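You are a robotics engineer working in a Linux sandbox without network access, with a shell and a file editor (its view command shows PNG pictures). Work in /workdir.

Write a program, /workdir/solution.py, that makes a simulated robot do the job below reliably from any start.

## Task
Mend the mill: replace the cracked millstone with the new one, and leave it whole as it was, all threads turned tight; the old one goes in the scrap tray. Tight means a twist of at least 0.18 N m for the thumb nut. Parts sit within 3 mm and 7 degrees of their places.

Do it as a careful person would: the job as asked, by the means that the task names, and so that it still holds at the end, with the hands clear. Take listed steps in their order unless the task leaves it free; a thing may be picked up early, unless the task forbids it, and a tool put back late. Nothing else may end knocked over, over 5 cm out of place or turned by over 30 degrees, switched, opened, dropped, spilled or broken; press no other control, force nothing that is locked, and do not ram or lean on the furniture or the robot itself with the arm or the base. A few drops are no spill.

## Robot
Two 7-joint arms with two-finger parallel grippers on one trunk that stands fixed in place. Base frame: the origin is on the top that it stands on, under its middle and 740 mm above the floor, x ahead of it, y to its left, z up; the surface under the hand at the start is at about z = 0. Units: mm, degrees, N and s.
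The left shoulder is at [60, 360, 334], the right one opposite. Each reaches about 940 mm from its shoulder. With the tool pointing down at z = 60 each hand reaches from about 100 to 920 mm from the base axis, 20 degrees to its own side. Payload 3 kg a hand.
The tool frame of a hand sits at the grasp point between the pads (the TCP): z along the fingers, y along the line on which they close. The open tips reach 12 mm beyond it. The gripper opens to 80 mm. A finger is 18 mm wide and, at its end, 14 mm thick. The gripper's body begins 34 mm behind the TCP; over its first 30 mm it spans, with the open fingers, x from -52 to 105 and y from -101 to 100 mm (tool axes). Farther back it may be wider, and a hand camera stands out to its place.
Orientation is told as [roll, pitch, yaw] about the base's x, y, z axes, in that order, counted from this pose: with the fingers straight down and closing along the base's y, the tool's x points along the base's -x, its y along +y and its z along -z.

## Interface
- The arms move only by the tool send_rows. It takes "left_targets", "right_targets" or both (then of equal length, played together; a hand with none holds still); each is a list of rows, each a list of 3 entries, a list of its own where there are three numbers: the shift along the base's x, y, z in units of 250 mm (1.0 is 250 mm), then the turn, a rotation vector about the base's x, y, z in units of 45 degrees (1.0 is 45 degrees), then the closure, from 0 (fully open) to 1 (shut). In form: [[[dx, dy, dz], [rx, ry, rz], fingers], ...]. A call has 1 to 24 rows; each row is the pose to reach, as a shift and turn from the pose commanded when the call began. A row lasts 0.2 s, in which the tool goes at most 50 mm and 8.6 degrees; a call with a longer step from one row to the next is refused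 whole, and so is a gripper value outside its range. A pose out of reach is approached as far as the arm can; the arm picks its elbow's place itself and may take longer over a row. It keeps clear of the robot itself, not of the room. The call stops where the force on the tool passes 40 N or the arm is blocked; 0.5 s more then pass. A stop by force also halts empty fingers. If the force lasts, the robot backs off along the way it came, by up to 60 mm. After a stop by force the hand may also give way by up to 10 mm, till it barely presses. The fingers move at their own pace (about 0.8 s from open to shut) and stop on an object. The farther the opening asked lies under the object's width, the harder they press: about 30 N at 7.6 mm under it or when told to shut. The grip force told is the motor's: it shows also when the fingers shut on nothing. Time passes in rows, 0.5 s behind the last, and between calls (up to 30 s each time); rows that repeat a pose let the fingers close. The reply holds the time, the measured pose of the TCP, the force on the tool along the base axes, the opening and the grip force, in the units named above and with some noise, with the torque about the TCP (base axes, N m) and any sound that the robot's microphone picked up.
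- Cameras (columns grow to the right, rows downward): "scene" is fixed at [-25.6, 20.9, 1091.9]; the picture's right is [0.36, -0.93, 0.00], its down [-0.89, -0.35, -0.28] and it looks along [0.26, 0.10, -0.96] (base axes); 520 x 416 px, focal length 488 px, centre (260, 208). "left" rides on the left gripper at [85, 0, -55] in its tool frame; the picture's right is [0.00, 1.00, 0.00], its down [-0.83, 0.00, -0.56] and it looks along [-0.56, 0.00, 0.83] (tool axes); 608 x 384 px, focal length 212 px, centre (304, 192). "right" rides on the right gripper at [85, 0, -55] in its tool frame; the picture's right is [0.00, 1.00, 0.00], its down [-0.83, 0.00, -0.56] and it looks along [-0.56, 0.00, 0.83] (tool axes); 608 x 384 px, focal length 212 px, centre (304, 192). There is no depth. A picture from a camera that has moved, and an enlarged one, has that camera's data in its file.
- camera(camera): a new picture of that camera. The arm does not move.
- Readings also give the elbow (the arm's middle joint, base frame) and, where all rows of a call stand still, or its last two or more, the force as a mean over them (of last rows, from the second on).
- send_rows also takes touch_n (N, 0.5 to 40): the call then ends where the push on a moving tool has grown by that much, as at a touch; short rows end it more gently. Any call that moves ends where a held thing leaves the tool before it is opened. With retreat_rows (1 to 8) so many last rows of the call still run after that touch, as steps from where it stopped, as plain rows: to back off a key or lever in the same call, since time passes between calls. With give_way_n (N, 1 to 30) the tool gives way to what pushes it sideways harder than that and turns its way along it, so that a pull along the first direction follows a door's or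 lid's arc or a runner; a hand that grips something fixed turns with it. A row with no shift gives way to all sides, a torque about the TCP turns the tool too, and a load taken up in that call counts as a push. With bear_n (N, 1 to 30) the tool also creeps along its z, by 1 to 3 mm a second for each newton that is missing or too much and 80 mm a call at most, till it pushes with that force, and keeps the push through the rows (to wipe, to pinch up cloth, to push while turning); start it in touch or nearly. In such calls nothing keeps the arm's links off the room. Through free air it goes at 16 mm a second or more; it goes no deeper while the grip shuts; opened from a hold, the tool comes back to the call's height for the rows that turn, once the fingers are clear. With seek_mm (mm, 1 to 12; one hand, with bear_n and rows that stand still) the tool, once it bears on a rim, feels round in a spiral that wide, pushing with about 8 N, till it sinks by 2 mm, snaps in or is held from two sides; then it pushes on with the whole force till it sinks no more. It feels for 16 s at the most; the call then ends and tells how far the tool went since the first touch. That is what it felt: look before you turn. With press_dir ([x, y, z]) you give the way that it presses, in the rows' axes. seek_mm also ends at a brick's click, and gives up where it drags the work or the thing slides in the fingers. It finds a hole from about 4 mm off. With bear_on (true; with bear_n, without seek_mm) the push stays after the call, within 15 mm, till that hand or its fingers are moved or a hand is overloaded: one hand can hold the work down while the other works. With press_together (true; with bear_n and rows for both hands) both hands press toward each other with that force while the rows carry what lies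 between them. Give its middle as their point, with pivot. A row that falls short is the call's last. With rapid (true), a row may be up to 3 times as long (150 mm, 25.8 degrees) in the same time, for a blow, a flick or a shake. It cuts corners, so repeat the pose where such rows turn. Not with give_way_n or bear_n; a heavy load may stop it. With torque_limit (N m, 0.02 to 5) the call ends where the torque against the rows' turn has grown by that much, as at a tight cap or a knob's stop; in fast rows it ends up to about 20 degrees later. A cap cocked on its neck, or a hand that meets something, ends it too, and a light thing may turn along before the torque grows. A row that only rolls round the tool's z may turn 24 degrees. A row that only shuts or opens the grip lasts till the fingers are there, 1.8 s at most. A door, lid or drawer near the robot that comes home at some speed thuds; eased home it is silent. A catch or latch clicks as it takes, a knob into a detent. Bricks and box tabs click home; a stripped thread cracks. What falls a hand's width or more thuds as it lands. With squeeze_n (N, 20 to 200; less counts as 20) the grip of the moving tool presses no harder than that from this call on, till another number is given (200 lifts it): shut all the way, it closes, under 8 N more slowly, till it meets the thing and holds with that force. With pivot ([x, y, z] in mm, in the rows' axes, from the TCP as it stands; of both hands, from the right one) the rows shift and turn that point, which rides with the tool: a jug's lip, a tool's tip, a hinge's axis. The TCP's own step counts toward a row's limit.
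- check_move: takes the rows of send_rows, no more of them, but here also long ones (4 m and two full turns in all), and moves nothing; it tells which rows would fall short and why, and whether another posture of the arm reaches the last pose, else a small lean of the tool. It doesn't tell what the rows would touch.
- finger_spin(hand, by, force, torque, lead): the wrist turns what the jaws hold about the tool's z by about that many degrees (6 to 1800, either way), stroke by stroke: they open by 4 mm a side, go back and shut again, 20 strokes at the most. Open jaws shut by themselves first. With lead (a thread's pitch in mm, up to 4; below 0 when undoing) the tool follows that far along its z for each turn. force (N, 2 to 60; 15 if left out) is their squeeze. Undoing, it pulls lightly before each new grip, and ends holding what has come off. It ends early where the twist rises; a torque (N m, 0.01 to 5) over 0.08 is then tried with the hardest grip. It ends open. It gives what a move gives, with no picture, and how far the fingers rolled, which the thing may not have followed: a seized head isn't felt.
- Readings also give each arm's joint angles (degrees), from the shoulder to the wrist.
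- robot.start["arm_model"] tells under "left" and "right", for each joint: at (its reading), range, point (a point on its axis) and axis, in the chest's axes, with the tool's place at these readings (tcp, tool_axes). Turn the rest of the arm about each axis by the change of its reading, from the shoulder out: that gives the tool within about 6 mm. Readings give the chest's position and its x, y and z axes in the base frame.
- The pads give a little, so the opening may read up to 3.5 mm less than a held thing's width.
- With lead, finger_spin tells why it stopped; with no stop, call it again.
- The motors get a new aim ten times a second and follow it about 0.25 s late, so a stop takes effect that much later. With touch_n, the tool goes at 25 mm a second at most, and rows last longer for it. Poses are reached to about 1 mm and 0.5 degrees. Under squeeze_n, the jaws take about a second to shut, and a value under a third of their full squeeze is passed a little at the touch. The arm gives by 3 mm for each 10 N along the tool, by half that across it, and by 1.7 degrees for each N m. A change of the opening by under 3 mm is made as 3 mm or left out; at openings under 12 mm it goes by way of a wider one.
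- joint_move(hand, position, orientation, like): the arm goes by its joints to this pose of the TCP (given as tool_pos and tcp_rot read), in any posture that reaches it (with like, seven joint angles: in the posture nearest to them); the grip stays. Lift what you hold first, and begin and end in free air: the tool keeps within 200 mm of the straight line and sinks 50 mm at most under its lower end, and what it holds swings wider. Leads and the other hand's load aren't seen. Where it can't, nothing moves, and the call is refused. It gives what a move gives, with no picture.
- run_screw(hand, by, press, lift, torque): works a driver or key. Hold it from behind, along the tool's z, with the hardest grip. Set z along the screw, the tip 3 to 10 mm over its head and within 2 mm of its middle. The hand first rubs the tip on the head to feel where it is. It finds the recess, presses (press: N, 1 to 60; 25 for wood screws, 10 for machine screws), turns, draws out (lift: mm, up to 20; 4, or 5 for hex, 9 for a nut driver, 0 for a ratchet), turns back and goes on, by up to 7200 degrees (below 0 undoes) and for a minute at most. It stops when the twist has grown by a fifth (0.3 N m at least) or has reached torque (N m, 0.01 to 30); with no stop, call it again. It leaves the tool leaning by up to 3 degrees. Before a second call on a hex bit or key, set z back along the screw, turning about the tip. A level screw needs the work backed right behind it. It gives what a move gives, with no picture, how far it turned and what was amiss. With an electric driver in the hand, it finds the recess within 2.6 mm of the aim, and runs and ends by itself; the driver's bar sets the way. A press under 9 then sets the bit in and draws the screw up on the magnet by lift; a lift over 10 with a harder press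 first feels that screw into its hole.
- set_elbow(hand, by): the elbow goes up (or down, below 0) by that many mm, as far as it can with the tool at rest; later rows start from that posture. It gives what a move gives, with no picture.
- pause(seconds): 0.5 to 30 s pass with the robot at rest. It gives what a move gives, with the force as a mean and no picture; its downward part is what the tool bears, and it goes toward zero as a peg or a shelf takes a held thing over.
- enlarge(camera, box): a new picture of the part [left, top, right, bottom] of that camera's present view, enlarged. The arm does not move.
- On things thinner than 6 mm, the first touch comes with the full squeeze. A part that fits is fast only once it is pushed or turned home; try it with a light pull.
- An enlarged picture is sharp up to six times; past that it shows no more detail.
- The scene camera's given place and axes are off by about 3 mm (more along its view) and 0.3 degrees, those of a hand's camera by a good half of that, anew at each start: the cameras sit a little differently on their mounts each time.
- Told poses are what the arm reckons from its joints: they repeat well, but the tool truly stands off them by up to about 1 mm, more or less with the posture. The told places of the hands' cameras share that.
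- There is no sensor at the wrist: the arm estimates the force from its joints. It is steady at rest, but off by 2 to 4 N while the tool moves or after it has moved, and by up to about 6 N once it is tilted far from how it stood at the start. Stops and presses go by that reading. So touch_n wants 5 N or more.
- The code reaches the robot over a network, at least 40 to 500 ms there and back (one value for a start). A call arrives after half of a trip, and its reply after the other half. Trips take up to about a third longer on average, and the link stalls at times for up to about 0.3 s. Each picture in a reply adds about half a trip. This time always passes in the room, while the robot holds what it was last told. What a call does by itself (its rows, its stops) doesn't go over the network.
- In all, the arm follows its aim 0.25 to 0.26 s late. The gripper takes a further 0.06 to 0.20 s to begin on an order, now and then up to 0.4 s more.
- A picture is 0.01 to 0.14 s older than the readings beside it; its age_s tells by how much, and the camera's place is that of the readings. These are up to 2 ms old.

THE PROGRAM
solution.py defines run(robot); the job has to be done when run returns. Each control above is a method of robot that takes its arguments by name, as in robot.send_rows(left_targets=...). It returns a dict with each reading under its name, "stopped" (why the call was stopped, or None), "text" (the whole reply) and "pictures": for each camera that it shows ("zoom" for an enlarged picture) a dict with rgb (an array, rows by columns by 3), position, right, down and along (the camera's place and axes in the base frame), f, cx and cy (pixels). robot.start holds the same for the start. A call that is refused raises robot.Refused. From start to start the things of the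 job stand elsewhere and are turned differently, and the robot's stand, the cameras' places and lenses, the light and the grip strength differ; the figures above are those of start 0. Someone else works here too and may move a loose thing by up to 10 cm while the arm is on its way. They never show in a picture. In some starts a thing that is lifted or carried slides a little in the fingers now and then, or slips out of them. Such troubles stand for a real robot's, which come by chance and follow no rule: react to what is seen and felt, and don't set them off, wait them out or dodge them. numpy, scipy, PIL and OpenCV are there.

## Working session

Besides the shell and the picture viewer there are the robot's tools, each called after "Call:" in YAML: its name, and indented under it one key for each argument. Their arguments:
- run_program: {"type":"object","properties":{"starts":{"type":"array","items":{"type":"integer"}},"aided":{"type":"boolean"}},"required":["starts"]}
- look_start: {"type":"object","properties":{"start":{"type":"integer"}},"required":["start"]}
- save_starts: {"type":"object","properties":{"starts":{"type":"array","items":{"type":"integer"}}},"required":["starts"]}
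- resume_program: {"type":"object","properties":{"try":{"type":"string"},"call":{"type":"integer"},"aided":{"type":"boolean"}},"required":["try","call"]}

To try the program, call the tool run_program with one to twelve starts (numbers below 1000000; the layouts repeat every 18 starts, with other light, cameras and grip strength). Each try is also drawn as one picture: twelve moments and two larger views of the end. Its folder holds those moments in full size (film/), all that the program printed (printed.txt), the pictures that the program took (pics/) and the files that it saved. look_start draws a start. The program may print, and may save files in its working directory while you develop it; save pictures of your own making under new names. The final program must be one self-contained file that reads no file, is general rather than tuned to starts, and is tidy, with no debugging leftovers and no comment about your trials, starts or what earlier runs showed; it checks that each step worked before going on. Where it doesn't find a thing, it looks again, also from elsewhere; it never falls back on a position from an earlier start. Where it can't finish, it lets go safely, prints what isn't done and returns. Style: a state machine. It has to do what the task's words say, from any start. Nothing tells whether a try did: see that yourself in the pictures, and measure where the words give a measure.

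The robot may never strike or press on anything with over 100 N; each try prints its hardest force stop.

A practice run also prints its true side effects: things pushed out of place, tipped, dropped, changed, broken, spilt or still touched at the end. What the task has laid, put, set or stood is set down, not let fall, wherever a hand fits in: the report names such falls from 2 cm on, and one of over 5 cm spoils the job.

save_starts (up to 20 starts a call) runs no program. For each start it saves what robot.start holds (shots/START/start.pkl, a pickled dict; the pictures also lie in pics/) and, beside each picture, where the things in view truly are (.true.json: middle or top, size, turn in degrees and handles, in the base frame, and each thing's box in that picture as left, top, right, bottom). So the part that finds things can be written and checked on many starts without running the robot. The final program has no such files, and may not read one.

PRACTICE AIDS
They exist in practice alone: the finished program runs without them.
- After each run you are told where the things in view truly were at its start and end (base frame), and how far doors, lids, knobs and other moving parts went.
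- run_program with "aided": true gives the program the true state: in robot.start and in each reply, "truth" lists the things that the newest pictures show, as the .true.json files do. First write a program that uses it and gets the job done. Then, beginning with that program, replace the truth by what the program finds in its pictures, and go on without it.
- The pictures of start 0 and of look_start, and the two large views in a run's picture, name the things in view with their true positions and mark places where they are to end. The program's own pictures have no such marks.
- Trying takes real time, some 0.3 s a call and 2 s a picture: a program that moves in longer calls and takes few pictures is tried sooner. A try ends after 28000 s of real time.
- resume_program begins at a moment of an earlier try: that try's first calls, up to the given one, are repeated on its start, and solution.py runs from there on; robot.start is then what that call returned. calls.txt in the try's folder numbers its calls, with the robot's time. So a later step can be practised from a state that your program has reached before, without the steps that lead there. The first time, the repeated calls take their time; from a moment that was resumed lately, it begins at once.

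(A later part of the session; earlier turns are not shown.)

```bash
cd /workdir && cat src/25_sight.py
```

```text
# ---------------------------------------------------------------- Sight

# What a camera can see of a thing, in the thing's own frame: points on its edges with the
# way that these run, and points on its faces with their colours.
Marks = namedtuple('Marks', 'points runs faces colours')
Found = namedtuple('Found', 'pose score')


def best_of(finds):
    return max(finds, key=lambda found: found.score)


def around(guess):
    return lambda offset: shifted(guess, *offset.T)


def rays(points, eye):
    """Points along the lines of sight from each point to the eye."""
    far = length(eye - points)[:, None]
    return points[:, None] + (eye - points)[:, None] * np.minimum(np.geomspace(1, 300, 45) / far, 0.8)[..., None]


def thinned(marks, eye, spacing):
    """The marks without those edge marks that fall on one another, as they do where a face is seen edge-on."""
    sights = (marks.points - eye) / length(marks.points - eye)[:, None]
    keep = ~np.tril(length(sights[:, None] - sights) * length(eye) < 0.35 * spacing, -1).any(1)
    return marks._replace(points=marks.points[keep], runs=marks.runs[keep])


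class View:
    """A picture from a hand's camera, with the maps that shapes are matched against."""

    def __init__(self, picture, arm, mount):
        self.told = np.array(picture['position']), np.array([picture[axis] for axis in ('right', 'down', 'along')])
        self.f, self.centre = picture['f'], np.array([picture['cx'], picture['cy']]) - 0.5
        self.turned = arm.turned
        self.load = arm.held and (arm.held, arm.grip.part_pose(arm.pose))
        self.remount(mount)
        red, green, blue = np.moveaxis(np.log(picture['rgb'].astype(np.float32) + 8), -1, 0)
        self.tone = np.dstack([(red + green + blue) / 3, red - green, green - blue])
        self.likeness = self.sort_colours()
        self.open = self.beside_fingers(arm)
        self.contrasts = {}

    def remount(self, mount):
        """Correct the camera's place by a shift and a turn, given in the frame of the hand's pose."""
        self.position = self.told[0] + self.turned @ mount[:3]
        self.axes = Rotation.from_rotvec(self.turned @ mount[3:], degrees=True).apply(self.told[1])

    def sort_colours(self):
        """How much each pixel is like each colour, going by how it differs from wood as bright as it."""
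        light, warm, yellow = np.moveaxis(cv2.GaussianBlur(self.tone, (0, 0), 0.8), -1, 0)
        redder = warm - 0.33 * yellow - 0.06
        yellower = yellow + 0.5 * (np.maximum(light, 4.2) - 4.85) - 0.42
        wood = ramp(np.abs(yellower), 0.22, 0.12) * ramp(np.abs(redder), 0.1, 0.06)
        green, pale = ramp(redder, -0.08, -0.2), ramp(yellower, -0.06, -0.2)
        return np.array([wood, green, ramp(yellower, 0.06, 0.25), pale * (1 - green) * ramp(redder, 0.03, -0.02),
                         pale * (1 - green) * ramp(light, 4.6, 4.1), pale * ramp(redder, -0.03, 0.02),
                         ramp(redder, 0.06, 0.15), 1 - wood])

    def beside_fingers(self, arm):
        """The mask of the pixels that the hand leaves free."""
        mask = np.zeros(self.tone.shape[:2], np.uint8)
        mask[3:-3, 3:-3] = 1
        around = rotation(at((0, 0), 0, *grid(range(0, 360, 30), range(15, 180, 30)).T))[..., 2]
        for *centre, radius in finger_spheres(arm.width):
            ball = self.project(place(centre + radius * around, arm.pose))
            cv2.fillConvexPoly(mask, cv2.convexHull(ball.astype(np.int32)), 0)
        return mask

    def project(self, points):
        seen = (points - self.position) @ self.axes.T
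        return self.centre + self.f * seen[..., :2] / np.maximum(seen[..., 2:], 1)

    def scale(self, point):
        """Pixels to the mm at a point."""
        return self.f / max(20, (point - self.position) @ self.axes[2])

    def index(self, pixels):
        column, row = np.moveaxis(np.clip(pixels + 0.5, 0, np.array(self.open.shape[::-1]) - 1).astype(int), -1, 0)
        return row, column

    def shows(self, points):
        return self.open[self.index(self.project(points))] > 0

    def like(self, colours, points):
        """How much the picture is of these colours at the points."""
        return self.likeness[(colours - WOOD, *self.index(self.project(points)))]

    def busy(self, points):
        """Whether the picture shows something other than wood close to the points."""
        wood = ndimage.minimum_filter(self.likeness[0], 2 * int(20 * self.f / self.position[2]) + 1)
        return self.shows(points) & (wood[self.index(self.project(points))] < 0.4)

    def project_edges(self, marks, poses):
        """Where the edges lie in the picture, and their normals there."""
        pixels = self.project(place(marks.points, poses))
        run = self.project(place(marks.points + 0.1 * marks.runs, poses)) - pixels
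        return pixels, run[..., ::-1] * (1, -1) / (length(run)[..., None] + 1e-9)

    def contrast(self, blur, pixels, normals):
        """The squared colour contrast across and along edges with these normals."""
        blur = 1.3 ** np.clip(round(np.log(blur) / np.log(1.3)), 0, 10)
        if blur not in self.contrasts:
            image = cv2.GaussianBlur(self.tone * np.float32([1, 2, 1.5]), (0, 0), blur) * np.float32(2.5 * blur)
            gy, gx = np.gradient(image, axis=(0, 1))
            self.contrasts[blur] = np.dstack([(gx * gx).sum(-1), (gx * gy).sum(-1), (gy * gy).sum(-1)])
        xx, xy, yy = np.moveaxis(cv2.remap(self.contrasts[blur], pixels.astype(np.float32), None, cv2.INTER_LINEAR), -1, 0)
        nx, ny = np.moveaxis(normals, -1, 0)
        across = xx * nx * nx + 2 * xy * nx * ny + yy * ny * ny
        return across, xx + yy - across

    def support(self, marks, poses, tolerance):
        """For each pose and edge mark: how far the picture bears it out, whether it shows it, and its normal there."""
        pixels, normals = self.project_edges(marks, poses)
        across, along = self.contrast(tolerance * self.scale(poses[:, :3].mean(0)), pixels, normals)
        shown = self.open[self.index(pixels)]
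        return shown * (across - along) / (across + along + 0.04), shown, normals

    def evidence(self, marks, poses, tolerance):
        """For each pose: how many edge and face marks the picture bears out, and how many it shows."""
        borne_out, edges, _ = self.support(marks, poses, tolerance)
        spots = self.index(self.project(place(marks.faces, poses)))
        faces, alike = self.open[spots], self.likeness[(marks.colours - WOOD, *spots)]
        return np.array([borne_out.sum(1), edges.sum(1), (faces * alike).sum(1), faces.sum(1)])

    def spread(self, marks, pose, tolerance):
        """How evenly the edges that are borne out run in all directions: 0 where they form one straight line, up to 1."""
        borne_out, _, normals = (values[0] for values in self.support(marks, pose[None], tolerance))
        least, most = np.linalg.eigvalsh((normals.T * borne_out) @ normals)
        return least / max(most, 1)


def rate(sightings, poses, tolerance):
    """How well the pictures agree with each pose: near 0 for chance, up to 1."""
    scores = []
    for some in np.array_split(poses, len(poses) // 2000 + 1):
        edges, edge_count, faces, face_count = sum(view.evidence(marks, some, tolerance) for view, marks in sightings)
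        doubt = 15 + 0.05 * sum(len(marks.points) for _, marks in sightings)
        scores.append(edges / (edge_count + doubt) * (0.5 + 0.5 * faces / (face_count + 2)))
    return np.concatenate(scores)


def snap(sightings, unpack, start, slack, reaches):
    """Draw the edges of a shape onto those of the pictures.

    unpack turns the figures that are sought into a pose; slack is how far each of them is
    likely to be from 0; reaches are the mm within which edges are sought, round by round.
    """
    figures, steps = np.array(start, float), np.linspace(-1, 1, 31)
    for reach in reaches:
        pose, matches = unpack(figures), []
        for view, marks in sightings:
            pixels, normals = view.project_edges(marks, pose)
            scale = view.scale(place(marks.points, pose).mean(0))
            trials = pixels[:, None] + max(reach * scale, 2) * steps[:, None] * normals[:, None]
            across, along = view.contrast(reach * scale / 5, trials, normals[:, None])
            strength = np.sqrt(np.maximum(across - along, 0))
            best = np.arange(len(pixels)), np.argmax(strength * (1 - 0.5 * steps ** 2), 1)
            weights = strength[best] / (strength[best] + 0.25) * (np.abs(steps[best[1]]) < 1) / max(0.2 * reach * scale, 0.4)
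            matches.append((view, marks.points, trials[best], normals * weights[:, None]))

        def misses(trial):
            pose = unpack(trial)
            gaps = np.concatenate([np.sum((view.project(place(points, pose)) - targets) * normals, 1)
                                   for view, points, targets, normals in matches])
            return np.append(np.sign(gaps) * np.sqrt(np.log1p(gaps ** 2)), 2 * trial / slack)

        figures = optimize.least_squares(misses, figures, max_nfev=8, x_scale=slack).x
    return figures


class Matcher:
    """Fits the shapes of the things to views."""

    def __init__(self, room):
        self.room = room

    def marks(self, name, pose, eye, shown=lambda lines: True):
        """The marks that the thing does not hide from the eye itself, and that pass the test shown."""
        shape = SHAPES[name]

        def visible(points, notes):
            lines = rays(place(points, pose), eye)
            keep = (shape.distance(local(lines, pose)).min(1) > -0.15) & shown(lines)
            return points[keep], notes[keep]

        marks = Marks(*visible(*shape.edges(local(eye, pose))), *visible(shape.faces, shape.colours))
        return thinned(marks, local(eye, pose), shape.spacing) if name in PARTS else marks

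    def outline(self, name, pose):
        """The marks that a thing shows from above."""
        return self.marks(name, pose, pose[:3] + (0, 0, 2e3))

    def sightings(self, name, views, pose):
        """For each view that shows the thing, the marks that nothing else hides."""
        def shown(lines):
            clear = self.room.distance(lines, [name], 8) - np.minimum(8, length(lines - lines[:, :1]) / 25)
            if view.load and view.load[0] != name:
                clear = np.minimum(clear, SHAPES[view.load[0]].distance(local(lines, view.load[1])) - 2)
            return (clear.min(1) > -0.5) & view.shows(lines[:, 0])

        found = []
        for view in views:
            marks = self.marks(name, pose, view.position, shown)
            if len(marks.points) > 8:
                found.append((view, marks))
        return found

    def doubted(self, name, view, found):
        """A find, marked down for edges of known things that it ought to hide, and that the view shows away from its own."""
        shape, against = SHAPES[name], 0
        own = view.project(place(self.marks(name, found.pose, view.position).points, found.pose))
        for other, pose in self.room.poses.items():
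            if other != name and apart(pose, found.pose) < SHAPES[other].radius + 150:
                for _, marks in self.sightings(other, [view], pose):
                    points = place(marks.points, pose)
                    hidden = shape.distance(local(rays(points, view.position), found.pose)).min(1) < 1
                    hidden &= length(view.project(points)[:, None] - own).min(1) > 2 * view.scale(found.pose[:3])
                    if hidden.any():
                        marks = marks._replace(points=marks.points[hidden], runs=marks.runs[hidden])
                        against += max(0, view.evidence(marks, pose[None], 1)[0, 0]) * SHAPES[other].spacing / shape.spacing
        return found._replace(score=found.score - against / (15 + len(self.outline(name, found.pose).points)))

    def spin(self, name, views, pose, tolerance):
        """How far a thing that is mostly round is spun from the pose, going by its other edges."""
        marks, half = self.outline(name, pose), (PARTS[name].period if name in PARTS else 360) / 2
        keyed = np.abs(np.sum(marks.points * marks.runs, 1)) > 0.15 * length(marks.points[:, :2])
        keyed &= np.abs(marks.runs[:, 2]) < 0.1
        if not keyed.any():
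            return 0
        marks, spins = marks._replace(points=marks.points[keyed], runs=marks.runs[keyed]), np.arange(-half, half, 3)
        return spins[np.argmax(rate([(view, marks) for view in views], shifted(pose, spin=spins), tolerance))]

    def by_feed_holes(self, views, pose):
        """The runner's pose, spun by as many quarter turns as its feed holes clearly call for."""
        def shown(lines):
            return SHAPES[RUNNER].distance(local(lines, pose)).min(1) > 0

        poses, support = shifted(pose, spin=np.arange(0, 360, 90)), np.array([6., 0, 0, 0])
        for view, k in itertools.product(views, range(4)):
            marks = self.marks(FEED_HOLES, poses[k], view.position, shown)
            if len(marks.points):
                support[k] += view.evidence(marks, shifted(poses[k], *grid(*[(-0.7, 0, 0.7)] * 2).T), 0.5)[0].max()
        return poses[np.argmax(support)]

    def track(self, name, views, unpack, offsets, slack, step):
        """Choose among offsets, which unpack turns into poses, and draw the best onto the edges."""
        offset = np.zeros(6)
        for reaches in ((), (1.5 * step, step), (0.7 * step, 0.5 * step)):
            if reaches and slack[5] >= 45:
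                offset[5] += self.spin(name, views, unpack(offset), 0.4 * reaches[0])
            sightings = self.sightings(name, views, unpack(offset))
            if not sightings:
                return Found(unpack(offset), 0)
            if reaches:
                offset = snap(sightings, unpack, offset, np.maximum(slack, 0.01), reaches)
            else:
                offset += offsets[np.argmax(rate(sightings, unpack(offsets), 0.6 * step))]
        pose = unpack(offset)
        spread = max(view.spread(marks, pose, 0.25 * step) for view, marks in sightings) if name in PARTS else 1
        return Found(pose, rate(sightings, pose[None], 0.25 * step)[0] * ramp(spread, 0.03, 0.15))

    def settle(self, name, views, guess):
        """Track a thing that lies about where and how it is thought to."""
        step, tilted = SHAPES[name].spacing / 2 + 0.5, not upright(guess)
        propped = tilted
        if name in PARTS and not tilted and not self.room.threaded(guess) and guess[[2, 4]].any():
            guess = at(guess, guess[2], heading(guess))
            laid = SHAPES[name].laid_on(self.room.relief([name, *self.room.stack()]), guess[None])
            guess, propped = (laid[0], False) if len(laid) else (guess, guess[2] > 1)
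        shifts, rises, leans = step * np.arange(-5, 6), [0], np.arange(-1, 2) * 8 if tilted else [0]
        turns = np.arange(-4, 5) * min(4, 500 / SHAPES[name].radius) if tilted or name not in ROUND else np.zeros(1)
        spin = 60 if name in SQUARED else 10 * tilted * (name == CRANK)
        slack = [20, 20, 3 * propped, 20 * turns.any(), 6 * tilted, spin]
        if self.room.threaded(guess) and not tilted:
            step, shifts, rises = 1.5, (-1.5, 0, 1.5), np.arange(-9, 9.1, 1.5)
            slack = [1, 1, 6, slack[3], 2 * (name == CRANK), spin]
        pose, score = self.track(name, views, around(guess), grid(shifts, shifts, rises, turns, leans, [0]), slack, step)
        if name == RUNNER and upright(pose):
            pose = self.by_feed_holes(views, pose)
        return Found(pose, score if name not in PARTS or self.room.possible(name, pose) else score / 2)

    def vetted(self, name, views, found):
        """A find, marked down where much of a part is out of view, or where its telltale colour is lacking."""
        pose, score = found
        if name in PARTS:
            score *= ramp(np.any([view.shows(place(SHAPES[name].hull, pose)) for view in views], 0).mean(), 0.1, 0.8)
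        if name in TELLTALES:
            colour = TELLTALES[name]
            shares = [share for view, marks in self.sightings(name, views, pose)
                      for share in view.like(colour, place(marks.faces[marks.colours == colour], pose))]
            score *= 1 if sum(shares) > 0.15 * len(shares) + 1 else 0.4
        return Found(pose, score)

    def in_fingers(self, name, views, grip, hand):
        """Track a held part, which may have slid or swung between the pads."""
        def unpack(offset):
            return Grip(*np.add(grip, offset).T).part_pose(hand)

        shifts, leans = np.arange(-10, 10.1, 1.25), np.arange(-24, 25, 4)
        return self.track(name, views, unpack, grid(shifts, [0], shifts, [0], leans, [0]), [2, 0.5, 6, 3, 3, 0], 1.25)

    def sweep(self, name, views, groups, count=5, turn=45):
        """Try groups of poses, each of one tilt and spin, and settle the likeliest that differ in place or by a turn."""
        shape, scores, best = SHAPES[name], [], []
        groups = [poses for poses in groups if len(poses)]
        if not groups:
            return []
        for poses in groups:
            marks = Marks(*(part[::len(part) // 60 + 1] for part in self.outline(name, poses[0])))
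            scores.append(rate([(view, marks) for view in views], poses, shape.spacing / 2 + 1))
        poses, scores = np.vstack(groups), np.concatenate(scores)
        centres = shape.centre(poses)
        while len(best) < count and scores.max() > 0:
            k = np.argmax(scores)
            close = apart(centres, centres[k]) < min(shape.radius / 2, 45)
            scores[close & (np.abs(wrap(poses - poses[k])[:, 3:]).max(1) < turn)] = 0
            best.append(self.vetted(name, views, self.settle(name, views, poses[k])))
        return sorted(best, key=lambda found: -found.score)

    def spots(self, name, views, middle=None, reach=np.inf):
        """The places within reach of a middle that lie open to the views, with something other than bare table there."""
        room, step = self.room, SHAPES[name].spacing + 2
        spots = at(grid(np.arange(-60, 900, step), np.arange(-800, 800, step)), 15)[:, :3]
        spots = spots[(room.inside(spots) > -15) & (middle is None or apart(spots, middle) < reach)]
        tops, wanted = spots + room.relief()(spots)[:, None] * (0, 0, 1), np.zeros(len(spots), bool)
        for view in views:
            busy = view.busy(tops) & ~wanted
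            wanted[busy] = room.distance(rays(tops[busy], view.position)[:, 20::2], reach=0).min(1) > 0
        return spots[wanted]

    def lying(self, name, spots, stances, relief=None):
        """For each stance, the poses in which the thing may rest at the spots: on a relief, or else on the table."""
        shape = SHAPES[name]
        for tilt, spin in stances:
            yaws = np.arange(0, 180 if name == TRAY else 360, np.clip(1000 / shape.radius, 5, 20))
            group = []
            for yaw in [0] if name in ROUND and tilt % 180 == 0 else yaws:
                poses = shape.resting(shape.centred(at((0, 0), 0, yaw, tilt, spin))) + at(spots)
                group.append(shape.laid_on(relief, poses) if relief else poses)
            yield np.vstack(group)

    def ways_to_lie(self, name, spots):
        """Rounds of groups of poses: on the spindle, on the table and, if it may have fallen, on or by other things."""
        room, gaps = self.room, self.room.distance(spots)
        if name not in room.handled:
            return [self.hanging(name), self.lying(name, spots[gaps > 8], [(0, 0)])]
        stances, near = [(0, 0), *PARTS[name].fallen], gaps < SHAPES[name].radius
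        by_things = spots[(near | (room.relief()(spots) > 0)) & (apart(spots, room.poses[MILL]) > 15)]
        return [self.hanging(name), self.lying(name, spots[~near], stances),
                self.lying(name, by_things, [*stances, *PARTS[name].leaning], room.relief())]

    def identify(self, name, view, guess):
        """Tell from a close view how a thing lies that seems to be at about a pose."""
        shape, finds = SHAPES[name], [self.vetted(name, [view], self.settle(name, [view], guess))]
        if name in self.room.handled:
            spots = self.spots(name, [view], shape.centre(guess), 0.7 * shape.radius)
            finds += self.sweep(name, [view], itertools.chain(*self.ways_to_lie(name, spots)), 20, 25)[:4]
        return best_of(self.doubted(name, view, found) for found in finds)

    def hanging(self, name):
        """Groups of poses in which a part may sit or hang on the spindle, above what is there."""
        if name not in PARTS or any(PARTS[other].seat >= PARTS[name].seat for other in self.room.stack()):
            return
        heights = np.arange(PARTS[name].seat - 1, SPINDLE_TOP - 2, 3)
        for tilt in (0,) if name in (NUT, RUNNER) else (0, 12, 22):
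            yaws = range(0, 360, 6) if name == CRANK else range(0, 360, 30) if tilt else [0]
            yield at(self.room.poses[MILL]) + grid((-2, 0, 2), (-2, 0, 2), heights, yaws, [tilt], [0])

    def table(self, views):
        """The pose of the table, by its edges; it takes clear evidence to put its middle far from the mill."""
        marks, found = Marks(*(part[::4] for part in self.outline(TABLE, np.zeros(6)))), []
        for shifts in (np.arange(-60, 61, 20), np.arange(-480, 481, 30)):
            poses = [at(self.room.poses[MILL][:2] + grid(shifts, shifts), yaw=yaw) for yaw in range(0, 180, 3)]
            support = [sum(view.evidence(marks, some, 15)[0] for view in views) for some in poses]
            found.append(self.settle(TABLE, views, np.vstack(poses)[np.argmax(support)]))
        near, far = found
        return far if far.score > near.score + 0.12 else near

    def pushed_mill(self, views):
        """The pose of the mill, which may have been shifted and turned a good way."""
        pose = self.settle(MILL, views, self.room.poses[MILL]).pose
        poses = shifted(pose, turn=np.arange(-30, 31, 2))
        return poses[np.argmax(rate(self.sightings(MILL, views, pose), poses, 1.5))]

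    def calibrate(self, views):
        """Fit the mill's pose and the mount of the camera to close views from several sides."""
        mill, sightings = self.room.poses[MILL], []
        for name in [MILL] + [name for name in self.room.stack() if name != CRANK]:
            pose = self.room.poses[name]
            for view, marks in self.sightings(name, views, pose):
                points, ahead = (local(place(points, pose), mill) for points in (marks.points, marks.points + marks.runs))
                sightings.append((view, marks._replace(points=points, runs=ahead - points)))

        def unpack(figures):
            for view in views:
                view.remount(figures[3:])
            return mill + at(figures, yaw=figures[2])

        figures = snap(sightings, unpack, np.zeros(9), np.array([10, 10, 10, 2, 2, 2, 0.2, 0.2, 0.2]), (4, 3, 2, 1.5, 1, 1))
        return unpack(figures), figures[3:]


class Eye:
    """The camera on one hand."""

    PLAUSIBLE, SURE, PLAIN = 0.15, 0.27, 0.42
    ASPECT = 608 / 384

    def __init__(self, robot, arm, matcher):
        self.robot, self.arm, self.matcher = robot, arm, matcher
        self.mount = np.zeros(6)
        self.whole = self.taken_at = None

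    def picture(self):
        picture = self.robot.camera(camera=self.arm.hand)['pictures'][self.arm.hand]
        self.whole, self.taken_at = View(picture, self.arm, self.mount), self.arm.pose
        return self.whole

    def zoom(self, name, pose, margin=18):
        """An enlarged picture of a thing; the box is aimed by way of the last whole picture."""
        points = place(local(place(SHAPES[name].hull, pose), self.arm.pose), self.taken_at)
        size, pixels = np.array(self.whole.open.shape[::-1]), self.whole.project(points)
        low, high = np.clip([pixels.min(0), pixels.max(0)], 0, size)
        half = np.max((high - low) / 2 / (self.ASPECT, 1)) + margin * self.whole.scale(points.mean(0))
        half = np.clip(half, size[1] / 12, size[1] / 2) * np.array([self.ASPECT, 1])
        middle = np.clip((low + high) / 2, half, size - half)
        box = [int(round(side)) for side in (*(middle - half), *(middle + half))]
        return View(self.robot.enlarge(camera=self.arm.hand, box=box)['pictures']['zoom'], self.arm, self.mount)

    def check(self, name, guess):
        """Look closely at a thing that is thought to lie about so."""
        view = self.zoom(name, guess)
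        return self.matcher.doubted(name, view, self.matcher.settle(name, [view], guess))

    def check_grip(self):
        """The grip as the camera shows it, or None where the part is not where it should be."""
        name, grip, hand = self.arm.held, self.arm.grip, self.arm.pose
        found = self.matcher.in_fingers(name, [self.zoom(name, grip.part_pose(hand), 10)], grip, hand)
        if found.score < self.SURE:
            return None
        seen = Grip.of(hand, found.pose, grip.width)
        return seen._replace(aside=0, spin=grip.spin + wrap(seen.spin - grip.spin) * (name != RUNNER))

    def hunt(self, name, views, middle=None, reach=np.inf):
        """Seek a thing in whole views, and look closely at the likeliest places."""
        matcher, shape, best, seen = self.matcher, SHAPES[name], Found(middle, 0), []
        handled = name in matcher.room.handled
        for groups in matcher.ways_to_lie(name, matcher.spots(name, views, middle, reach)):
            for pose, score in matcher.sweep(name, views, groups, 6, 360 if handled else 45)[:3]:
                centre = shape.centre(pose)
                if score > self.PLAUSIBLE and not any(length(centre - other) < shape.radius / 2 for other in seen):
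                    seen += [centre] * handled
                    view = self.zoom(name, pose, 18 + handled * shape.radius / 3)
                    best = best_of([best, matcher.identify(name, view, pose)])
                if best.score > self.PLAIN:
                    return best
        return best

    def find(self, name, pose):
        """Where a thing that lay at this pose is at rest, by two pictures that agree; or None."""
        misses, enough = 0, self.PLAIN
        for _ in range(8):
            found = self.check(name, pose)
            if found.score < enough:
                other, enough = self.hunt(name, [self.picture()], pose, 150), self.SURE
                if other.score > found.score + 0.04 * (found.score > self.SURE):
                    found = other
            if found.score < self.SURE:
                misses += 1
                if misses == 2:
                    break
            elif agree(name, found.pose, pose):
                return found.pose
            else:
                pose = found.pose
        return None


def agree(name, one, other):
    """Whether two poses put a thing in the same place."""
    ends = [(0, 0, 0), (0, 0, 20), (82 * (name == CRANK), 0, 0)]
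    turned = name in SQUARED and upright(one) and abs(wrap(heading(one) - heading(other), 90)) > 6
    return np.all(np.abs(place(ends, one) - place(ends, other)) < (2.5, 2.5, 6)) and not turned
```

```bash
cd /workdir && cat src/00_head.py
```

```text
"""Mend the poppy seed mill: swap the cracked millstone for the new one.

The right arm does the work.  It finds every thing by fitting its shape to the pictures of
the hand's camera, and plans each move against the shapes that it has found.

Lengths are in mm and angles in degrees, in the base frame.  A pose, of a hand or of a thing,
is the array (x, y, z, yaw, tilt, spin): a turn by spin about z, by tilt about y, then by yaw
about z.  A thing's origin lies on its axis, at its underside.  A hand has no spin.
"""
import functools
import itertools
from collections import defaultdict, namedtuple

import cv2
import numpy as np
from scipy import ndimage, optimize
from scipy.spatial.transform import Rotation


class Trouble(Exception):
    """A step did not work; the state machine takes stock and tries again."""


# ---------------------------------------------------------------- Geometry

def wrap(angle, period=360):
    return (np.asarray(angle) + period / 2) % period - period / 2


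def bearing(v):
    return np.degrees(np.arctan2(v[..., 1], v[..., 0]))


def length(v):
    return np.linalg.norm(v, axis=-1)


def apart(a, b):
    """The level distance between two places."""
    return length(a[..., :2] - b[..., :2])


def ramp(value, low, high):
    return np.clip((value - low) / (high - low), 0, 1)


def grid(*axes):
    """All combinations of the values, one to a row."""
    return np.stack(np.meshgrid(*axes, indexing='ij'), -1).reshape(-1, len(axes)).astype(float)


def at(xy, z=0., yaw=0., tilt=0., spin=0.):
    """A pose, or many, from its figures."""
    xy = np.asarray(xy, float)
    return np.stack(np.broadcast_arrays(xy[..., 0], xy[..., 1], z, yaw, tilt, spin), -1)


def shifted(pose, ahead=0., aside=0., up=0., turn=0., lean=0., spin=0.):
    """The pose moved along its own heading, across it and upward, then turned."""
    c, s = np.cos(np.radians(pose[..., 3])), np.sin(np.radians(pose[..., 3]))
    return pose + np.stack(np.broadcast_arrays(c * ahead - s * aside, s * ahead + c * aside, up, turn, lean, spin), -1)


def rotation(pose):
    angles = np.radians(np.moveaxis(pose[..., 3:], -1, 0))
    (c, ct, cs), (s, st, ss) = np.cos(angles), np.sin(angles)
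    rows = [c * ct * cs - s * ss, -c * ct * ss - s * cs, c * st,
            s * ct * cs + c * ss, c * cs - s * ct * ss, s * st,
            -st * cs, st * ss, ct]
    return np.stack(rows, -1).reshape(pose.shape[:-1] + (3, 3))


def place(points, pose):
    """Points of a thing's own frame in the base frame, for one pose or many."""
    return np.asarray(points, float) @ rotation(pose).swapaxes(-1, -2) + pose[..., None, :3]


def local(points, pose):
    """Points of the base frame in a thing's own frame."""
    return (points - pose[:3]) @ rotation(pose)


def heading(pose):
    """Where the x of an upright thing points."""
    return pose[..., 3] + pose[..., 5]


def upright(pose):
    return abs(wrap(pose[4])) < 7


def facing(pose, yaw):
    """The same pose told with this yaw; what it leans to the side of that is dropped."""
    axes = rotation(at((0, 0), yaw=-yaw)) @ rotation(pose)
    tilt = bearing(axes[[2, 0], 2])
    return at(pose, pose[2], yaw, tilt, bearing(rotation(at((0, 0), tilt=-tilt)) @ axes[:, 0]))


def carried(pose, start, end):
    """Where a pose goes when it is shifted and yawed along with another."""
    point = place([pose[:3] - start[:3]], at(end, end[2], end[3] - start[3]))[0]
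    return at(point, point[2], pose[3] + end[3] - start[3], *pose[4:])


def between(start, waypoints, step, turn):
    """Evenly spaced poses from start through the waypoints."""
    poses = []
    for goal in waypoints:
        way = goal - start
        n = int(np.ceil(max(length(way[:3]) / step, length(way[3:]) / turn, 1e-6)))
        poses += [start + way * (i + 1) / n for i in range(n)]
        start = goal
    return np.array(poses)


def outside(a, b):
    """The distance from a corner, given those from its two faces."""
    return np.hypot(np.maximum(a, 0), np.maximum(b, 0)) + np.minimum(np.maximum(a, b), 0)


class Solid(namedtuple('Solid', 'colour x bottom top low high')):
    """A body between two level sections (y, half length, half width, rounding).

    A HOLLOW one is open at the top, and goes right through if it begins at 0.
    """

    def section(self, z):
        share = ramp(z, self.bottom, self.top)
        return [low + (high - low) * share if high != low else low for low, high in zip(self.low, self.high)]

    def distance(self, points):
        x, y, z = np.moveaxis(points, -1, 0)
        middle, along, across, radius = self.section(z)
        slant = np.hypot(1, np.abs(np.subtract(self.high, self.low)).sum() / (self.top - self.bottom))
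        side = (outside(np.abs(x - self.x) - along, np.abs(y - middle) - across) - radius) / slant
        if self.colour:
            return outside(side, np.maximum(self.bottom - z, z - self.top))
        return outside(side, self.bottom - z) if self.bottom else side

    def rim(self, z, spacing, inset=0.):
        """Evenly spaced points round the section at a height, and the way that the rim runs at each."""
        middle, along, across, radius = self.section(z)
        angles = np.radians(np.arange(0.5, 361))
        ring = np.stack([np.cos(angles), np.sin(angles)], 1)
        ring = (np.sign(ring) * (along, across) + radius * ring) * (1 - inset) + (self.x, middle)
        run = np.append(0, np.cumsum(length(np.diff(ring, axis=0))))
        count = max(8, int(run[-1] / spacing))
        stops = (np.arange(count) + 0.5) * run[-1] / count
        points, ahead = (np.stack([np.interp(stop, run, ring[:, 0]), np.interp(stop, run, ring[:, 1]), 0 * stop + z], 1)
                         for stop in (stops, stops + 0.1))
        return points, (ahead - points) * 10


def drum(colour, radius, bottom, top, x=0, y=0, top_radius=None):
    return Solid(colour, x, bottom, top, (y, 0, 0, radius), (y, 0, 0, top_radius or radius))


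def block(colour, along, across, bottom, top, x=0, y=0):
    return Solid(colour, x, bottom, top, (y, along / 2, across / 2, 0), (y, along / 2, across / 2, 0))


class Shape:
    """A thing made of solids, which are added and hollowed out in their order."""

    def __init__(self, spacing, *solids):
        self.spacing, self.solids = spacing, solids
        rims = [solid.rim(z, spacing) for solid in solids for z in (solid.bottom, solid.top)]
        self.rims, self.runs = self.on_surface(rims)
        self.faces, self.colours = self.on_surface([face for solid in solids for face in self.faces_of(solid)])
        self.rings = [[solid.rim(z, spacing / 6)[0] for z in (solid.bottom, solid.top)] for solid in solids if solid.colour]
        self.hull = np.vstack([solid.rim(z, 12)[0] for solid in solids if solid.colour for z in (solid.bottom, solid.top)])
        self.middle = (self.rims.min(0) + self.rims.max(0)) / 2
        self.radius = length(self.rims - self.middle).max()

    def bulk(self):
        """Points all through the thing."""
        points = grid(*map(np.arange, self.hull.min(0), self.hull.max(0) + 1, (2.5, 2.5, 2)))
        return points[self.distance(points) < 0.5]

    def faces_of(self, solid):
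        rings = list(itertools.product((solid.bottom, solid.top), (0.2, 0.45)))
        for z, inset in rings + [((solid.bottom + solid.top) / 2, 0)] * bool(solid.colour):
            points, _ = solid.rim(z, 2 * self.spacing, inset)
            yield points, np.full(len(points), solid.colour or self.solids[0].colour)

    def on_surface(self, samples):
        points, notes = map(np.concatenate, zip(*samples))
        real = np.abs(self.distance(points)) < 0.3
        return points[real], notes[real]

    def distance(self, points):
        nearest = np.inf
        for solid in self.solids:
            gap = solid.distance(points)
            nearest = np.minimum(nearest, gap) if solid.colour else np.maximum(nearest, -gap)
        return nearest

    def edges(self, eye):
        """Points on the rims and on the flanks that bound the solids as seen from the eye, and their runs."""
        points, runs = [self.rims], [self.runs]
        for (low, high), pick in itertools.product(self.rings, (np.argmin, np.argmax)):
            toward = bearing(low.mean(0) - eye)
            foot, head = (ring[pick(wrap(bearing(ring - eye) - toward))] for ring in (low, high))
            count = int(length(head - foot) / self.spacing)
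            if count and apart(head, foot) < 0.6 * (head - foot)[2]:
                points.append(foot + (head - foot) * (np.arange(count)[:, None] + 0.5) / count)
                runs.append(np.tile((head - foot) / length(head - foot), (count, 1)))
        return np.vstack(points), np.vstack(runs)

    def centre(self, poses):
        return place([self.middle], poses)[..., 0, :]

    def centred(self, poses):
        """The poses, shifted till the thing's middle lies over their places."""
        return poses - at(self.centre(poses) - poses[..., :3])

    def resting(self, poses, height=0.):
        """The poses, raised or lowered till the thing touches a level surface."""
        return shifted(poses, up=height - place(self.hull, poses)[..., 2].min(-1))

    def laid_on(self, relief, poses):
        """The poses, raised or lowered onto a relief; those in which the thing would tip are left out."""
        hull = place(self.hull, poses)
        gaps = hull[..., 2] - relief(hull)
        poses = shifted(poses, up=-gaps.min(1))
        borne = gaps - gaps.min(1)[:, None] < 3 + self.radius / 5
        outward = (hull - place([self.middle], poses)) @ rotation(at((0, 0), yaw=np.arange(0, 360, 45)))[..., 0].T
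        return poses[np.where(borne[..., None], outward, -np.inf).max(1).min(1) > 0]


# ---------------------------------------------------------------- The things of the job

NUT, CRANK, RUNNER, OLD, NEW = 'thumb nut', 'crank', 'runner stone', 'cracked millstone', 'new millstone'
MILL, SPINDLE, FEED_HOLES = 'mill', 'spindle', 'feed holes'
TRAY, LEAFLET, TABLE = 'scrap tray', 'leaflet', 'table'
ROUND, SQUARED = (NUT, RUNNER, OLD, NEW, MILL), (RUNNER, OLD, NEW)
HOLLOW, WOOD, GREEN, BRASS, GREY, BLACK, BROWN, RUSSET, DULL = range(9)

SPINDLE_TOP, PAN_FLOOR, TRAY_FLOOR = 150, 48.6, 4
TABLE_HALF = np.array([700, 425])
PITCH = 1.25            # of the spindle's thread
THREAD = 7.4            # how far the nut travels on it
TWIST = 0.3             # N m that the nut is tightened with
LOWEST = 15.5           # height of the TCP that keeps the fingertips off the table
STONE_TILT = 45         # lean of the hand that lets the spindle pass between palm and camera

PAN = Shape(6, drum(GREEN, 65, 0, 14), drum(GREEN, 45, 14, 44), drum(GREEN, 70.6, 44, 59.5),
            block(GREEN, 25, 28, 45, 57, y=-79), block(HOLLOW, 20, 34, 48, 60, y=-79),
            drum(HOLLOW, 66, PAN_FLOOR, 59.5, top_radius=67.1))
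SHAPES = {
    MILL: Shape(6, *PAN.solids, drum(GREEN, 21, 48, 64), drum(DULL, 4, 64, SPINDLE_TOP - 0.5)),
    OLD: Shape(3, drum(BROWN, 29, 0, 16), block(HOLLOW, 16.5, 16.5, 0, 16)),
    NEW: Shape(3, drum(GREY, 29, 0, 16), block(HOLLOW, 16.5, 16.5, 0, 16)),
    RUNNER: Shape(3, drum(DULL, 29, 0, 16), drum(DULL, 22, 16, 35, top_radius=29),
                  drum(HOLLOW, 20.5, 16.5, 35, top_radius=27.5), drum(BRASS, 11, 16, 40),
                  block(BRASS, 14, 14, 40, 53), drum(HOLLOW, 4.5, 0, 53)),
    FEED_HOLES: Shape(1.7, *(drum(DULL, 3.25, 16.7, 17, x, y) for x, y in ((0, 15), (13, -7.5), (-13, -7.5)))),
    CRANK: Shape(3, drum(BLACK, 14.8, 0, 13.6), block(BLACK, 78, 12.2, 0, 8, x=51), block(HOLLOW, 14.6, 14.6, 0, 13.6),
                 drum(RUSSET, 4, 8, 19, x=82, top_radius=10.4), drum(RUSSET, 11, 19, 40, x=82)),
    NUT: Shape(2, drum(BRASS, 11.5, 0, 8), drum(BRASS, 14.8, 8, 22, top_radius=14.1), drum(HOLLOW, 4.2, 0, 22)),
    TRAY: Shape(8, Solid(DULL, 0, 0, 29, (0, 58, 43, 10), (0, 58, 43, 12)),
                Solid(HOLLOW, 0, TRAY_FLOOR, 29, (0, 53, 40, 9), (0, 58, 43, 9.5))),
    LEAFLET: Shape(16, Solid(DULL, 0, 0, 264, (0, 211, 96, 0), (55, 211, 1, 0))),
    TABLE: Shape(24, block(WOOD, *2 * TABLE_HALF, 0, 0.1)),
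}

# seat: height of the underside on the mill; period: turn after which the part fits again;
# holds: where the middle of the pads may take it; fallen, leaning: (tilt, spin) in which it can lie so.
Part = namedtuple('Part', 'seat period holds fallen leaning')
Hold = namedtuple('Hold', 'x z width')
ASLANT = grid((20, 45, 68, 115, 160), [0])
PARTS = {
    OLD: Part(64, 90, [Hold(0, 13.7, 58)], [(90, 0)], ASLANT[:3]),
    NEW: Part(64, 90, [Hold(0, 13.7, 58)], [(90, 0)], ASLANT[:3]),
    RUNNER: Part(80, 90, [Hold(0, 50, 14), Hold(0, 10, 58)], [(90, 0), (141, 0)], ASLANT),
    CRANK: Part(120, 360, [Hold(0, 10.5, 30), Hold(82, 27, 22)], [(90, 90), (90, -90), (162, 180)],
                [*grid((20, 40, 62), (0, 180)), (120, 0), (160, 0), *grid([90], (-120, -60, -30, 30, 60, 120))]),
    NUT: Part(134, 15, [Hold(0, 13, 30)], [(65, 0), (90, 0), (180, 0)], ASLANT),
}
ORDER = [NEW, RUNNER, CRANK, NUT]
TELLTALES = {CRANK: RUSSET, NUT: BRASS}


class Grip(namedtuple('Grip', 'ahead aside up spin tilt width')):
    """How a part sits in the hand: the hand's offset and lean when the part is level."""

    @classmethod
    def of(cls, hand, part, width):
        part = facing(part, hand[3])
        return cls(*local(hand[:3], at(part, *part[2:5])), part[5], wrap(hand[4] - part[4]), width)

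    @property
    def opening(self):
        """Of the jaws on the way in."""
        return min(80, self.width + 22)

    @property
    def least_lean(self):
        """How far the part still leans when the hand, close to the table, rights it as far as it can."""
        return np.clip(self.tilt, -25, 50) - self.tilt

    def hand_pose(self, part):
        frame = at(part, part[2], heading(part) - self.spin, part[4])
        point = place([self[:3]], frame)[0]
        return at(point, point[2], frame[3], wrap(part[4] + self.tilt))

    def part_pose(self, hand):
        frame = shifted(hand, lean=-self.tilt)
        point = place(-np.stack(self[:3], -1)[..., None, :], frame)[..., 0, :]
        return at(point, point[..., 2], frame[..., 3], frame[..., 4], self.spin)


class Pinch(namedtuple('Pinch', 'hand part width')):
    """A hold at any angle, good only for moving a part as it lies: the poses of both as it is taken."""

    opening = property(lambda self: min(80, self.width + 12))
    least_lean = property(lambda self: self.part[4])
    spin = property(lambda self: self.part[5])

    def hand_pose(self, part):
        return carried(self.hand, self.part, part)

    def part_pose(self, hand):
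        return carried(self.part, self.hand, hand)
```

```bash
cd /workdir && cat src/10_arm.py src/20_room.py
```

```text
# ---------------------------------------------------------------- The arm

class Arm:
    """One arm: its readings, its kinematics and its straight moves."""

    DOWN = np.diag([-1., 1., -1.])

    def __init__(self, robot, hand):
        self.robot, self.hand = robot, hand
        self.side = 1 if hand == 'right' else -1
        model, chest = robot.start['arm_model'][hand], np.array(robot.start['chest position'])
        self.rest, self.limits = np.array(model['at']), np.array(model['range'])
        self.pivots, self.axes = np.array(model['point']) + chest, np.array(model['axis'])
        self.axes /= length(self.axes)[:, None]
        self.rest_tcp = np.array(model['tcp']) + chest
        self.rest_axes = Rotation.from_matrix(np.array(model['tool_axes']).T).as_matrix()
        self.shoulder = self.pivots[0]
        self.opening = 80.
        self.held = self.grip = None
        self.read(robot.start)

    def read(self, reply, aim=None):
        """Take in a reply; the aim is kept as the commanded pose where the arm reached it."""
        self.stopped = reply['stopped'] or ''
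        self.width, self.elbow = reply[self.hand + '_width'], np.array(reply[self.hand + '_elbow'])
        position = np.array(reply[self.hand + '_tool_pos'])
        self.turned = Rotation.from_euler('xyz', reply[self.hand + '_tcp_rot'], degrees=True).as_matrix()
        wound = self.azimuth(position) - self.side * reply[self.hand + '_joint angles'][6]
        yaw = wound + wrap(bearing(self.turned[:, 1]) - 90 - wound)
        self.pose = at(position, position[2], yaw, np.degrees(np.arctan2(-self.turned[2, 0], self.turned[2, 2])))
        self.arrived = aim is not None and not self.stopped and self.near(aim)
        self.aim, self.aim_turned = (aim, rotation(aim)) if self.arrived else (self.pose, self.turned)

    def near(self, pose):
        miss = self.pose - pose
        return length(miss[:3]) < 3.5 and length(miss[3:]) < 2.5

    def holds(self):
        return bool(self.held) and self.width > self.grip.width - 4.5 and 'left the tool' not in self.stopped

    def azimuth(self, point):
        return bearing(point[..., :2] - self.shoulder[:2])

    def unwound(self, pose):
        """The pose with its yaw counted within the wrist's range, or None."""
        middle = self.azimuth(pose) + self.side * 45
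        off = wrap(pose[3] - middle)
        return at(pose, pose[2], middle + off, pose[4]) if abs(off) < 170 else None

    def rows(self, poses):
        rows, last = [], np.zeros(3)
        for pose in poses:
            turn = Rotation.from_matrix(rotation(pose) @ self.aim_turned.T).as_rotvec(degrees=True)
            if turn @ last < -90 ** 2 / 2:
                turn *= 1 - 360 / length(turn)
            rows.append([((pose[:3] - self.aim[:3]) / 250).tolist(), (turn / 45).tolist(), 1 - self.opening / 80])
            last = turn
        return {self.hand + '_targets': rows}

    def send(self, poses, **options):
        self.read(self.robot.send_rows(**self.rows(poses), **options), poses[-1])
        if self.held and not self.holds():
            raise Trouble(f'the {self.held} slipped out of the fingers')
        return self.arrived

    def move(self, *waypoints, step=45, turn=8, **options):
        """Go through the waypoints; False where a stop came first or the arm fell short."""
        poses = between(self.aim, waypoints, step, turn)
        return all(self.send(part, **options) for part in np.array_split(poses, (len(poses) + 23) // 24))

    def go(self, *waypoints, **options):
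        """Go through free air, and take out what a touch has left between aim and pose."""
        self.move(*waypoints, **options)
        if not self.stopped and 1.2 < length((self.pose - waypoints[-1])[:3]) < 12:
            self.aim, self.aim_turned = self.pose, self.turned
            self.move(waypoints[-1])
        if not (self.arrived and self.near(waypoints[-1])):
            raise Trouble(f'the {self.hand} hand did not get through: {self.stopped or "it fell short"}')

    def feel(self, *waypoints, force=7):
        """Creep through the waypoints; True where the hand touched something."""
        return not self.move(*waypoints, step=4, turn=4, touch_n=force)

    def jaws(self, opening):
        self.opening = float(np.clip(opening, 0, 80))
        self.send([self.aim])

    def release(self):
        self.held = self.grip = None
        self.jaws(self.width + 14)

    def raise_elbow(self):
        self.read(self.robot.set_elbow(hand=self.hand, by=100), self.aim)

    def can_follow(self, waypoints):
        try:
            reply = self.robot.check_move(**self.rows(between(self.aim, waypoints, 400, 45)))
        except self.robot.Refused:
            return False
        return not any('fall short' in key for key in reply)

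    def forward(self, joints):
        """TCP, tool axes and the joints' points and axes, for many postures at once."""
        turned, shift = np.tile(np.eye(3), (len(joints), 1, 1)), np.zeros((len(joints), 3))
        points, axes = [], []
        for pivot, axis, angle in zip(self.pivots, self.axes, np.radians(joints - self.rest).T):
            points.append(turned @ pivot + shift)
            axes.append(turned @ axis)
            k, angle = np.cross(np.eye(3), axis), angle[:, None, None]
            turned = turned @ (np.eye(3) + np.sin(angle) * k + (1 - np.cos(angle)) * k @ k)
            shift = points[-1] - turned @ pivot
        return turned @ self.rest_tcp + shift, turned @ self.rest_axes, np.stack(points, 1), np.stack(axes, 1)

    def postures(self, poses):
        """For each pose: how many degrees the joints have to spare, their angles and their points."""
        azimuth = self.azimuth(poses)
        joints = np.tile([0., 15, 10, 120, 0, 70, 0], (len(poses), 1))
        joints[:, 0], joints[:, 6] = self.side * azimuth - 10, self.side * (azimuth - poses[:, 3])
        low, high = self.limits.T
        for k in range(45):
            tcp, tool, points, axes = self.forward(joints)
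            twist = Rotation.from_matrix(rotation(poses) @ self.DOWN @ tool.swapaxes(1, 2)).as_rotvec()
            miss = np.concatenate([(poses[:, :3] - tcp) / 300, twist], 1)[..., None]
            jacobian = np.concatenate([np.cross(axes, tcp[:, None] - points) / 300, axes], 2).swapaxes(1, 2)
            inverse = jacobian.swapaxes(1, 2) @ np.linalg.inv(jacobian @ jacobian.swapaxes(1, 2) + 2e-3 * np.eye(6))
            centring = -0.3 * (k < 35) * ((2 * joints - low - high) / (high - low))[..., None] ** 5
            change = (inverse @ (miss - jacobian @ centring) + centring)[..., 0]
            change /= np.maximum(1, np.abs(change).max(1, keepdims=True) / 0.4)
            joints = np.clip(joints + np.degrees(change), low + 1, high - 1)
        spare = np.minimum(np.minimum(joints - low, high - joints).min(1), joints[:, 3] - 28)
        spare[length(miss[..., 0]) > 0.005] = -1
        return spare, joints, points


def hand_on(point, yaw, tilt):
    """The pose of a hand whose pads have a point between their middles, as far as the table allows."""
    point = place([(0, 0, 4)], at(point, point[2], yaw, tilt))[0]
    return at(point, max(point[2], LOWEST - (tilt == 0)), yaw, tilt)


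def finger_spheres(opening):
    """Spheres (x, y, z, radius) that cover fingers and palm, in the frame of the hand's pose."""
    fingers = [(0, side * (opening / 2 + out), z, radius) for side in (-1, 1)
               for out, z, radius in ((8, -5, 10), (8, 3, 10), (11, 13, 11), (15, 24, 13), (19, 36, 14))]
    return np.array(fingers + [(0, y, 52, 19) for y in np.linspace(-85, 85, 11)])


def hand_spheres(opening):
    """The same for the whole hand, with its camera and the wrist."""
    body = [(0, y, 82, 28) for y in np.linspace(-76, 76, 6)]
    rest = [(37, 0, 61, 22), (-93, 0, 66, 25), (-55, 0, 82, 16), (0, 0, 135, 48), (0, 0, 180, 50), (0, 0, 225, 50)]
    return np.vstack([finger_spheres(opening), body, rest])


def load_spheres(name, grip):
    """Points on a held part, as spheres without a radius."""
    part = at((0, 0), tilt=grip.least_lean, spin=grip.spin)
    return np.pad(local(place(SHAPES[name].hull, part), grip.hand_pose(part)), ((0, 0), (0, 1)))


# ---------------------------------------------------------------- What stands where

# poses: from a pose in free air to the pose of the work; spheres: the hand and its load.
Option = namedtuple('Option', 'cost poses spheres grip')


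class Room:
    """The poses of the things, and how much room a hand has among them."""

    ARM_BASE = Shape(40, drum(DULL, 88, 0, 400))
    POLE = Shape(40, drum(BLACK, 62, 0, 70, x=-10), drum(BLACK, 45, 0, 1100, x=-10))

    def __init__(self, arms):
        self.fixtures = [(self.ARM_BASE, at(arm.shoulder)) for arm in arms] + [(self.POLE, np.zeros(6))]
        self.table, self.poses = None, {}
        self.crank_turn = 0.
        self.handled = set()    # the parts that may have fallen over

    def inside(self, points):
        """How far the points lie within the table's outline, beyond which there may be a wall."""
        if self.table is None:
            return np.full(points.shape[:-1], 1e3)
        return np.min(TABLE_HALF - np.abs(local(points, self.table)[..., :2]), -1)

    def before_wall(self, points):
        """How far the points lie from the table's far edge, where the wall stands."""
        return TABLE_HALF[1] + np.sign(local(np.zeros(3), self.table)[1]) * local(points, self.table)[..., 1]

    def seat(self, name, turn=0.):
        """The pose of a part on the mill, with crank and runner turned as they were found there."""
        mill = self.poses[MILL]
        return at(mill, PARTS[name].seat, heading(mill) + self.crank_turn * (name in (CRANK, RUNNER)) + turn)

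    def threaded(self, pose):
        return MILL in self.poses and apart(pose, self.poses[MILL]) < 12 and 55 < pose[2] < SPINDLE_TOP and abs(pose[4]) < 45

    def stack(self):
        """The parts that the spindle runs through, from the bottom up."""
        names = [name for name, pose in self.poses.items() if name in PARTS and self.threaded(pose)]
        return sorted(names, key=lambda name: self.poses[name][2])

    def seated(self, name):
        pose, seat = self.poses[name], self.seat(name)
        askew = name in (CRANK, RUNNER) and abs(wrap(heading(pose) - heading(seat), PARTS[name].period)) > 5
        return apart(pose, seat) < 4 and -5 < pose[2] - seat[2] < 5 + THREAD * (name == NUT) and upright(pose) and not askew

    def built(self):
        """How many parts of the mended mill are in their places."""
        in_place = [name == wanted and self.seated(name) for name, wanted in zip(self.stack(), ORDER)]
        return [*in_place, False].index(False)

    def strays(self):
        """The parts that lie on the mill without being threaded on it."""
        return [name for name, pose in self.poses.items() if name in PARTS and name not in self.stack()
                and apart(pose, self.poses[MILL]) < 110 and SHAPES[name].centre(pose)[2] > 45]

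    def scrapped(self, bounds=(50, 35, 17)):
        """Whether the old stone's middle lies within bounds from the middle of the tray's underside."""
        if OLD not in self.poses or TRAY not in self.poses:
            return False
        return np.all(np.abs(local(SHAPES[OLD].centre(self.poses[OLD]), self.poses[TRAY])) < bounds)

    def move_mill(self, pose):
        for name in self.stack():
            self.poses[name] = self.poses[name] + at(pose - self.poses[MILL])
        self.poses[MILL] = pose

    def distance(self, points, skip=(), reach=90):
        """From each point to the nearest thing; exact where that is within reach."""
        things = [(PAN if name == MILL and SPINDLE in skip else SHAPES[name], pose)
                  for name, pose in self.poses.items() if name not in skip]
        nearest = np.full(points.shape[:-1], 1e3)
        for shape, pose in things + self.fixtures:
            gap = length(points - shape.centre(pose)) - shape.radius
            close = gap < reach
            if close.any():
                gap[close] = shape.distance(local(points[close], pose))
            nearest = np.minimum(nearest, gap)
        return nearest

    def possible(self, name, pose):
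        """Whether a part at this pose would rest on something, and not be sunk in it."""
        bulk, hull = place(SHAPES[name].bulk[::5], pose), place(SHAPES[name].hull, pose)
        borne = self.threaded(pose) or min(hull[:, 2].min(), self.distance(hull, [name], 10).min()) < 6
        return borne and self.before_wall(hull).min() > -5 and np.mean(self.distance(bulk, [name, SPINDLE], 0) < -2) < 0.04

    def relief(self, skip=()):
        """A function that tells how high the low things reach at any points of the table."""
        heights, cell = np.zeros((600, 600)), 4

        def index(points):
            return tuple(np.moveaxis(np.clip(points[..., :2] / cell + 300.5, 0, 599).astype(int), -1, 0))

        for name, pose in self.poses.items():
            if name not in (LEAFLET, *skip):
                points = place(SHAPES[name].bulk, pose)
                np.maximum.at(heights, index(points), points[:, 2])
        return lambda points: heights[index(points)]

    def clearance(self, poses, spheres, skip=()):
        """For each pose, the gap between the spheres and all else; fingers and load may near the table and pass its edge."""
        points, radii = place(spheres[:, :3], poses), spheres[:, 3]
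        body = (spheres[:, 2] > 30) & (radii > 0)
        to_edge, to_table = self.inside(points) + np.where(body, 8, 25), np.where(body, points[..., 2], 1e3)
        return (np.min([self.distance(points, skip), to_edge, to_table], 0) - radii).min(-1)

    def elbow_room(self, joints, points):
        """The mm that the elbow has to spare from the wall; it may swing out, the more so with the wrist folded."""
        return self.before_wall(points[:, 3]) - 180 - 3 * np.clip(20 - joints[:, 5], 0, 25)

    def ease(self, arm, poses, skip=()):
        """For each pose, the least of what the joints, the forearm and the elbow have to spare."""
        spare, joints, points = arm.postures(poses)
        forearm = points[:, None, 5] + np.linspace(0, 0.5, 3)[:, None] * (points[:, None, 3] - points[:, None, 5])
        free = np.minimum(self.distance(forearm, skip), self.inside(forearm) + 10).min(1) - 62
        return np.min([spare, free, self.elbow_room(joints, points) / 2], 0)

    def ease_of_taking(self, arm, name, hands):
        """For each row of poses of the open hand, the clearance and ease of the best one."""
        hands = hands - at((0, 0), yaw=360 * np.round((hands[..., 3] - arm.azimuth(hands) - 45) / 360))
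        ease = self.ease(arm, hands.reshape(-1, 6), [name]).reshape(hands.shape[:2])
        return np.minimum(self.clearance(hands, hand_spheres(80), [name]), ease).max(1)

    def rank(self, arm, options, skip=(), least=2):
        """The options that are clear and within the arm's reach, the best first."""
        clear = []
        for option in options:
            first = arm.unwound(option.poses[0])
            if first is not None:
                poses = np.array(option.poses) + first - option.poses[0]
                free = self.clearance(between(poses[0], poses, 25, 15), option.spheres, skip).min()
                if free > least:
                    cost = option.cost + 3 * max(0, 22 - free) + 0.05 * abs(first[3] - arm.aim[3])
                    clear.append(option._replace(cost=cost, poses=poses))
        clear = sorted(clear, key=lambda option: option.cost)[:300]
        if not clear:
            return []
        ease = self.ease(arm, np.array([option.poses[k] for option in clear for k in (0, -1)]), skip).reshape(-1, 2).min(1)
        costs = [option.cost for option in clear] + 2.5 * np.maximum(0, 25 - ease) + 10 * np.maximum(0, 7 - ease)
        return [clear[k]._replace(cost=costs[k]) for k in np.argsort(costs) if ease[k] > max(0, least - 2)]

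    def routes(self, arm, goal):
        """Clear ways from where the hand is to the goal: the lowest straight one, then some detours."""
        spheres = hand_spheres(max(arm.opening, arm.width))
        if arm.held:
            spheres = np.vstack([spheres, load_spheres(arm.held, arm.grip)])
        start = arm.aim
        needed = min(22, self.clearance(np.array([start, goal]), spheres).min() - 2)
        roomy = [self.poses[MILL]] if MILL in self.poses else []
        for via in [None] + roomy + [shifted(at(arm.shoulder, yaw=50 * arm.side), 420)]:
            for height in sorted((0, start[2], goal[2], 100, 130, 160, 200, 240, 290, 340, 400)):
                way = [at(pose, max(pose[2], height), *pose[3:]) for pose in (start, goal)] + [goal]
                if via is not None:
                    way.insert(1, at(via, *(way[0] + way[1])[2:] / 2))
                poses = between(start, way, 15, 6)
                if self.clearance(poses, spheres).min() >= needed:
                    elbow_room = self.elbow_room(*arm.postures(np.vstack([start, poses[::3]]))[1:])
                    if elbow_room.min() >= min(0, elbow_room[0] - 10):
                        yield way
                        break
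```

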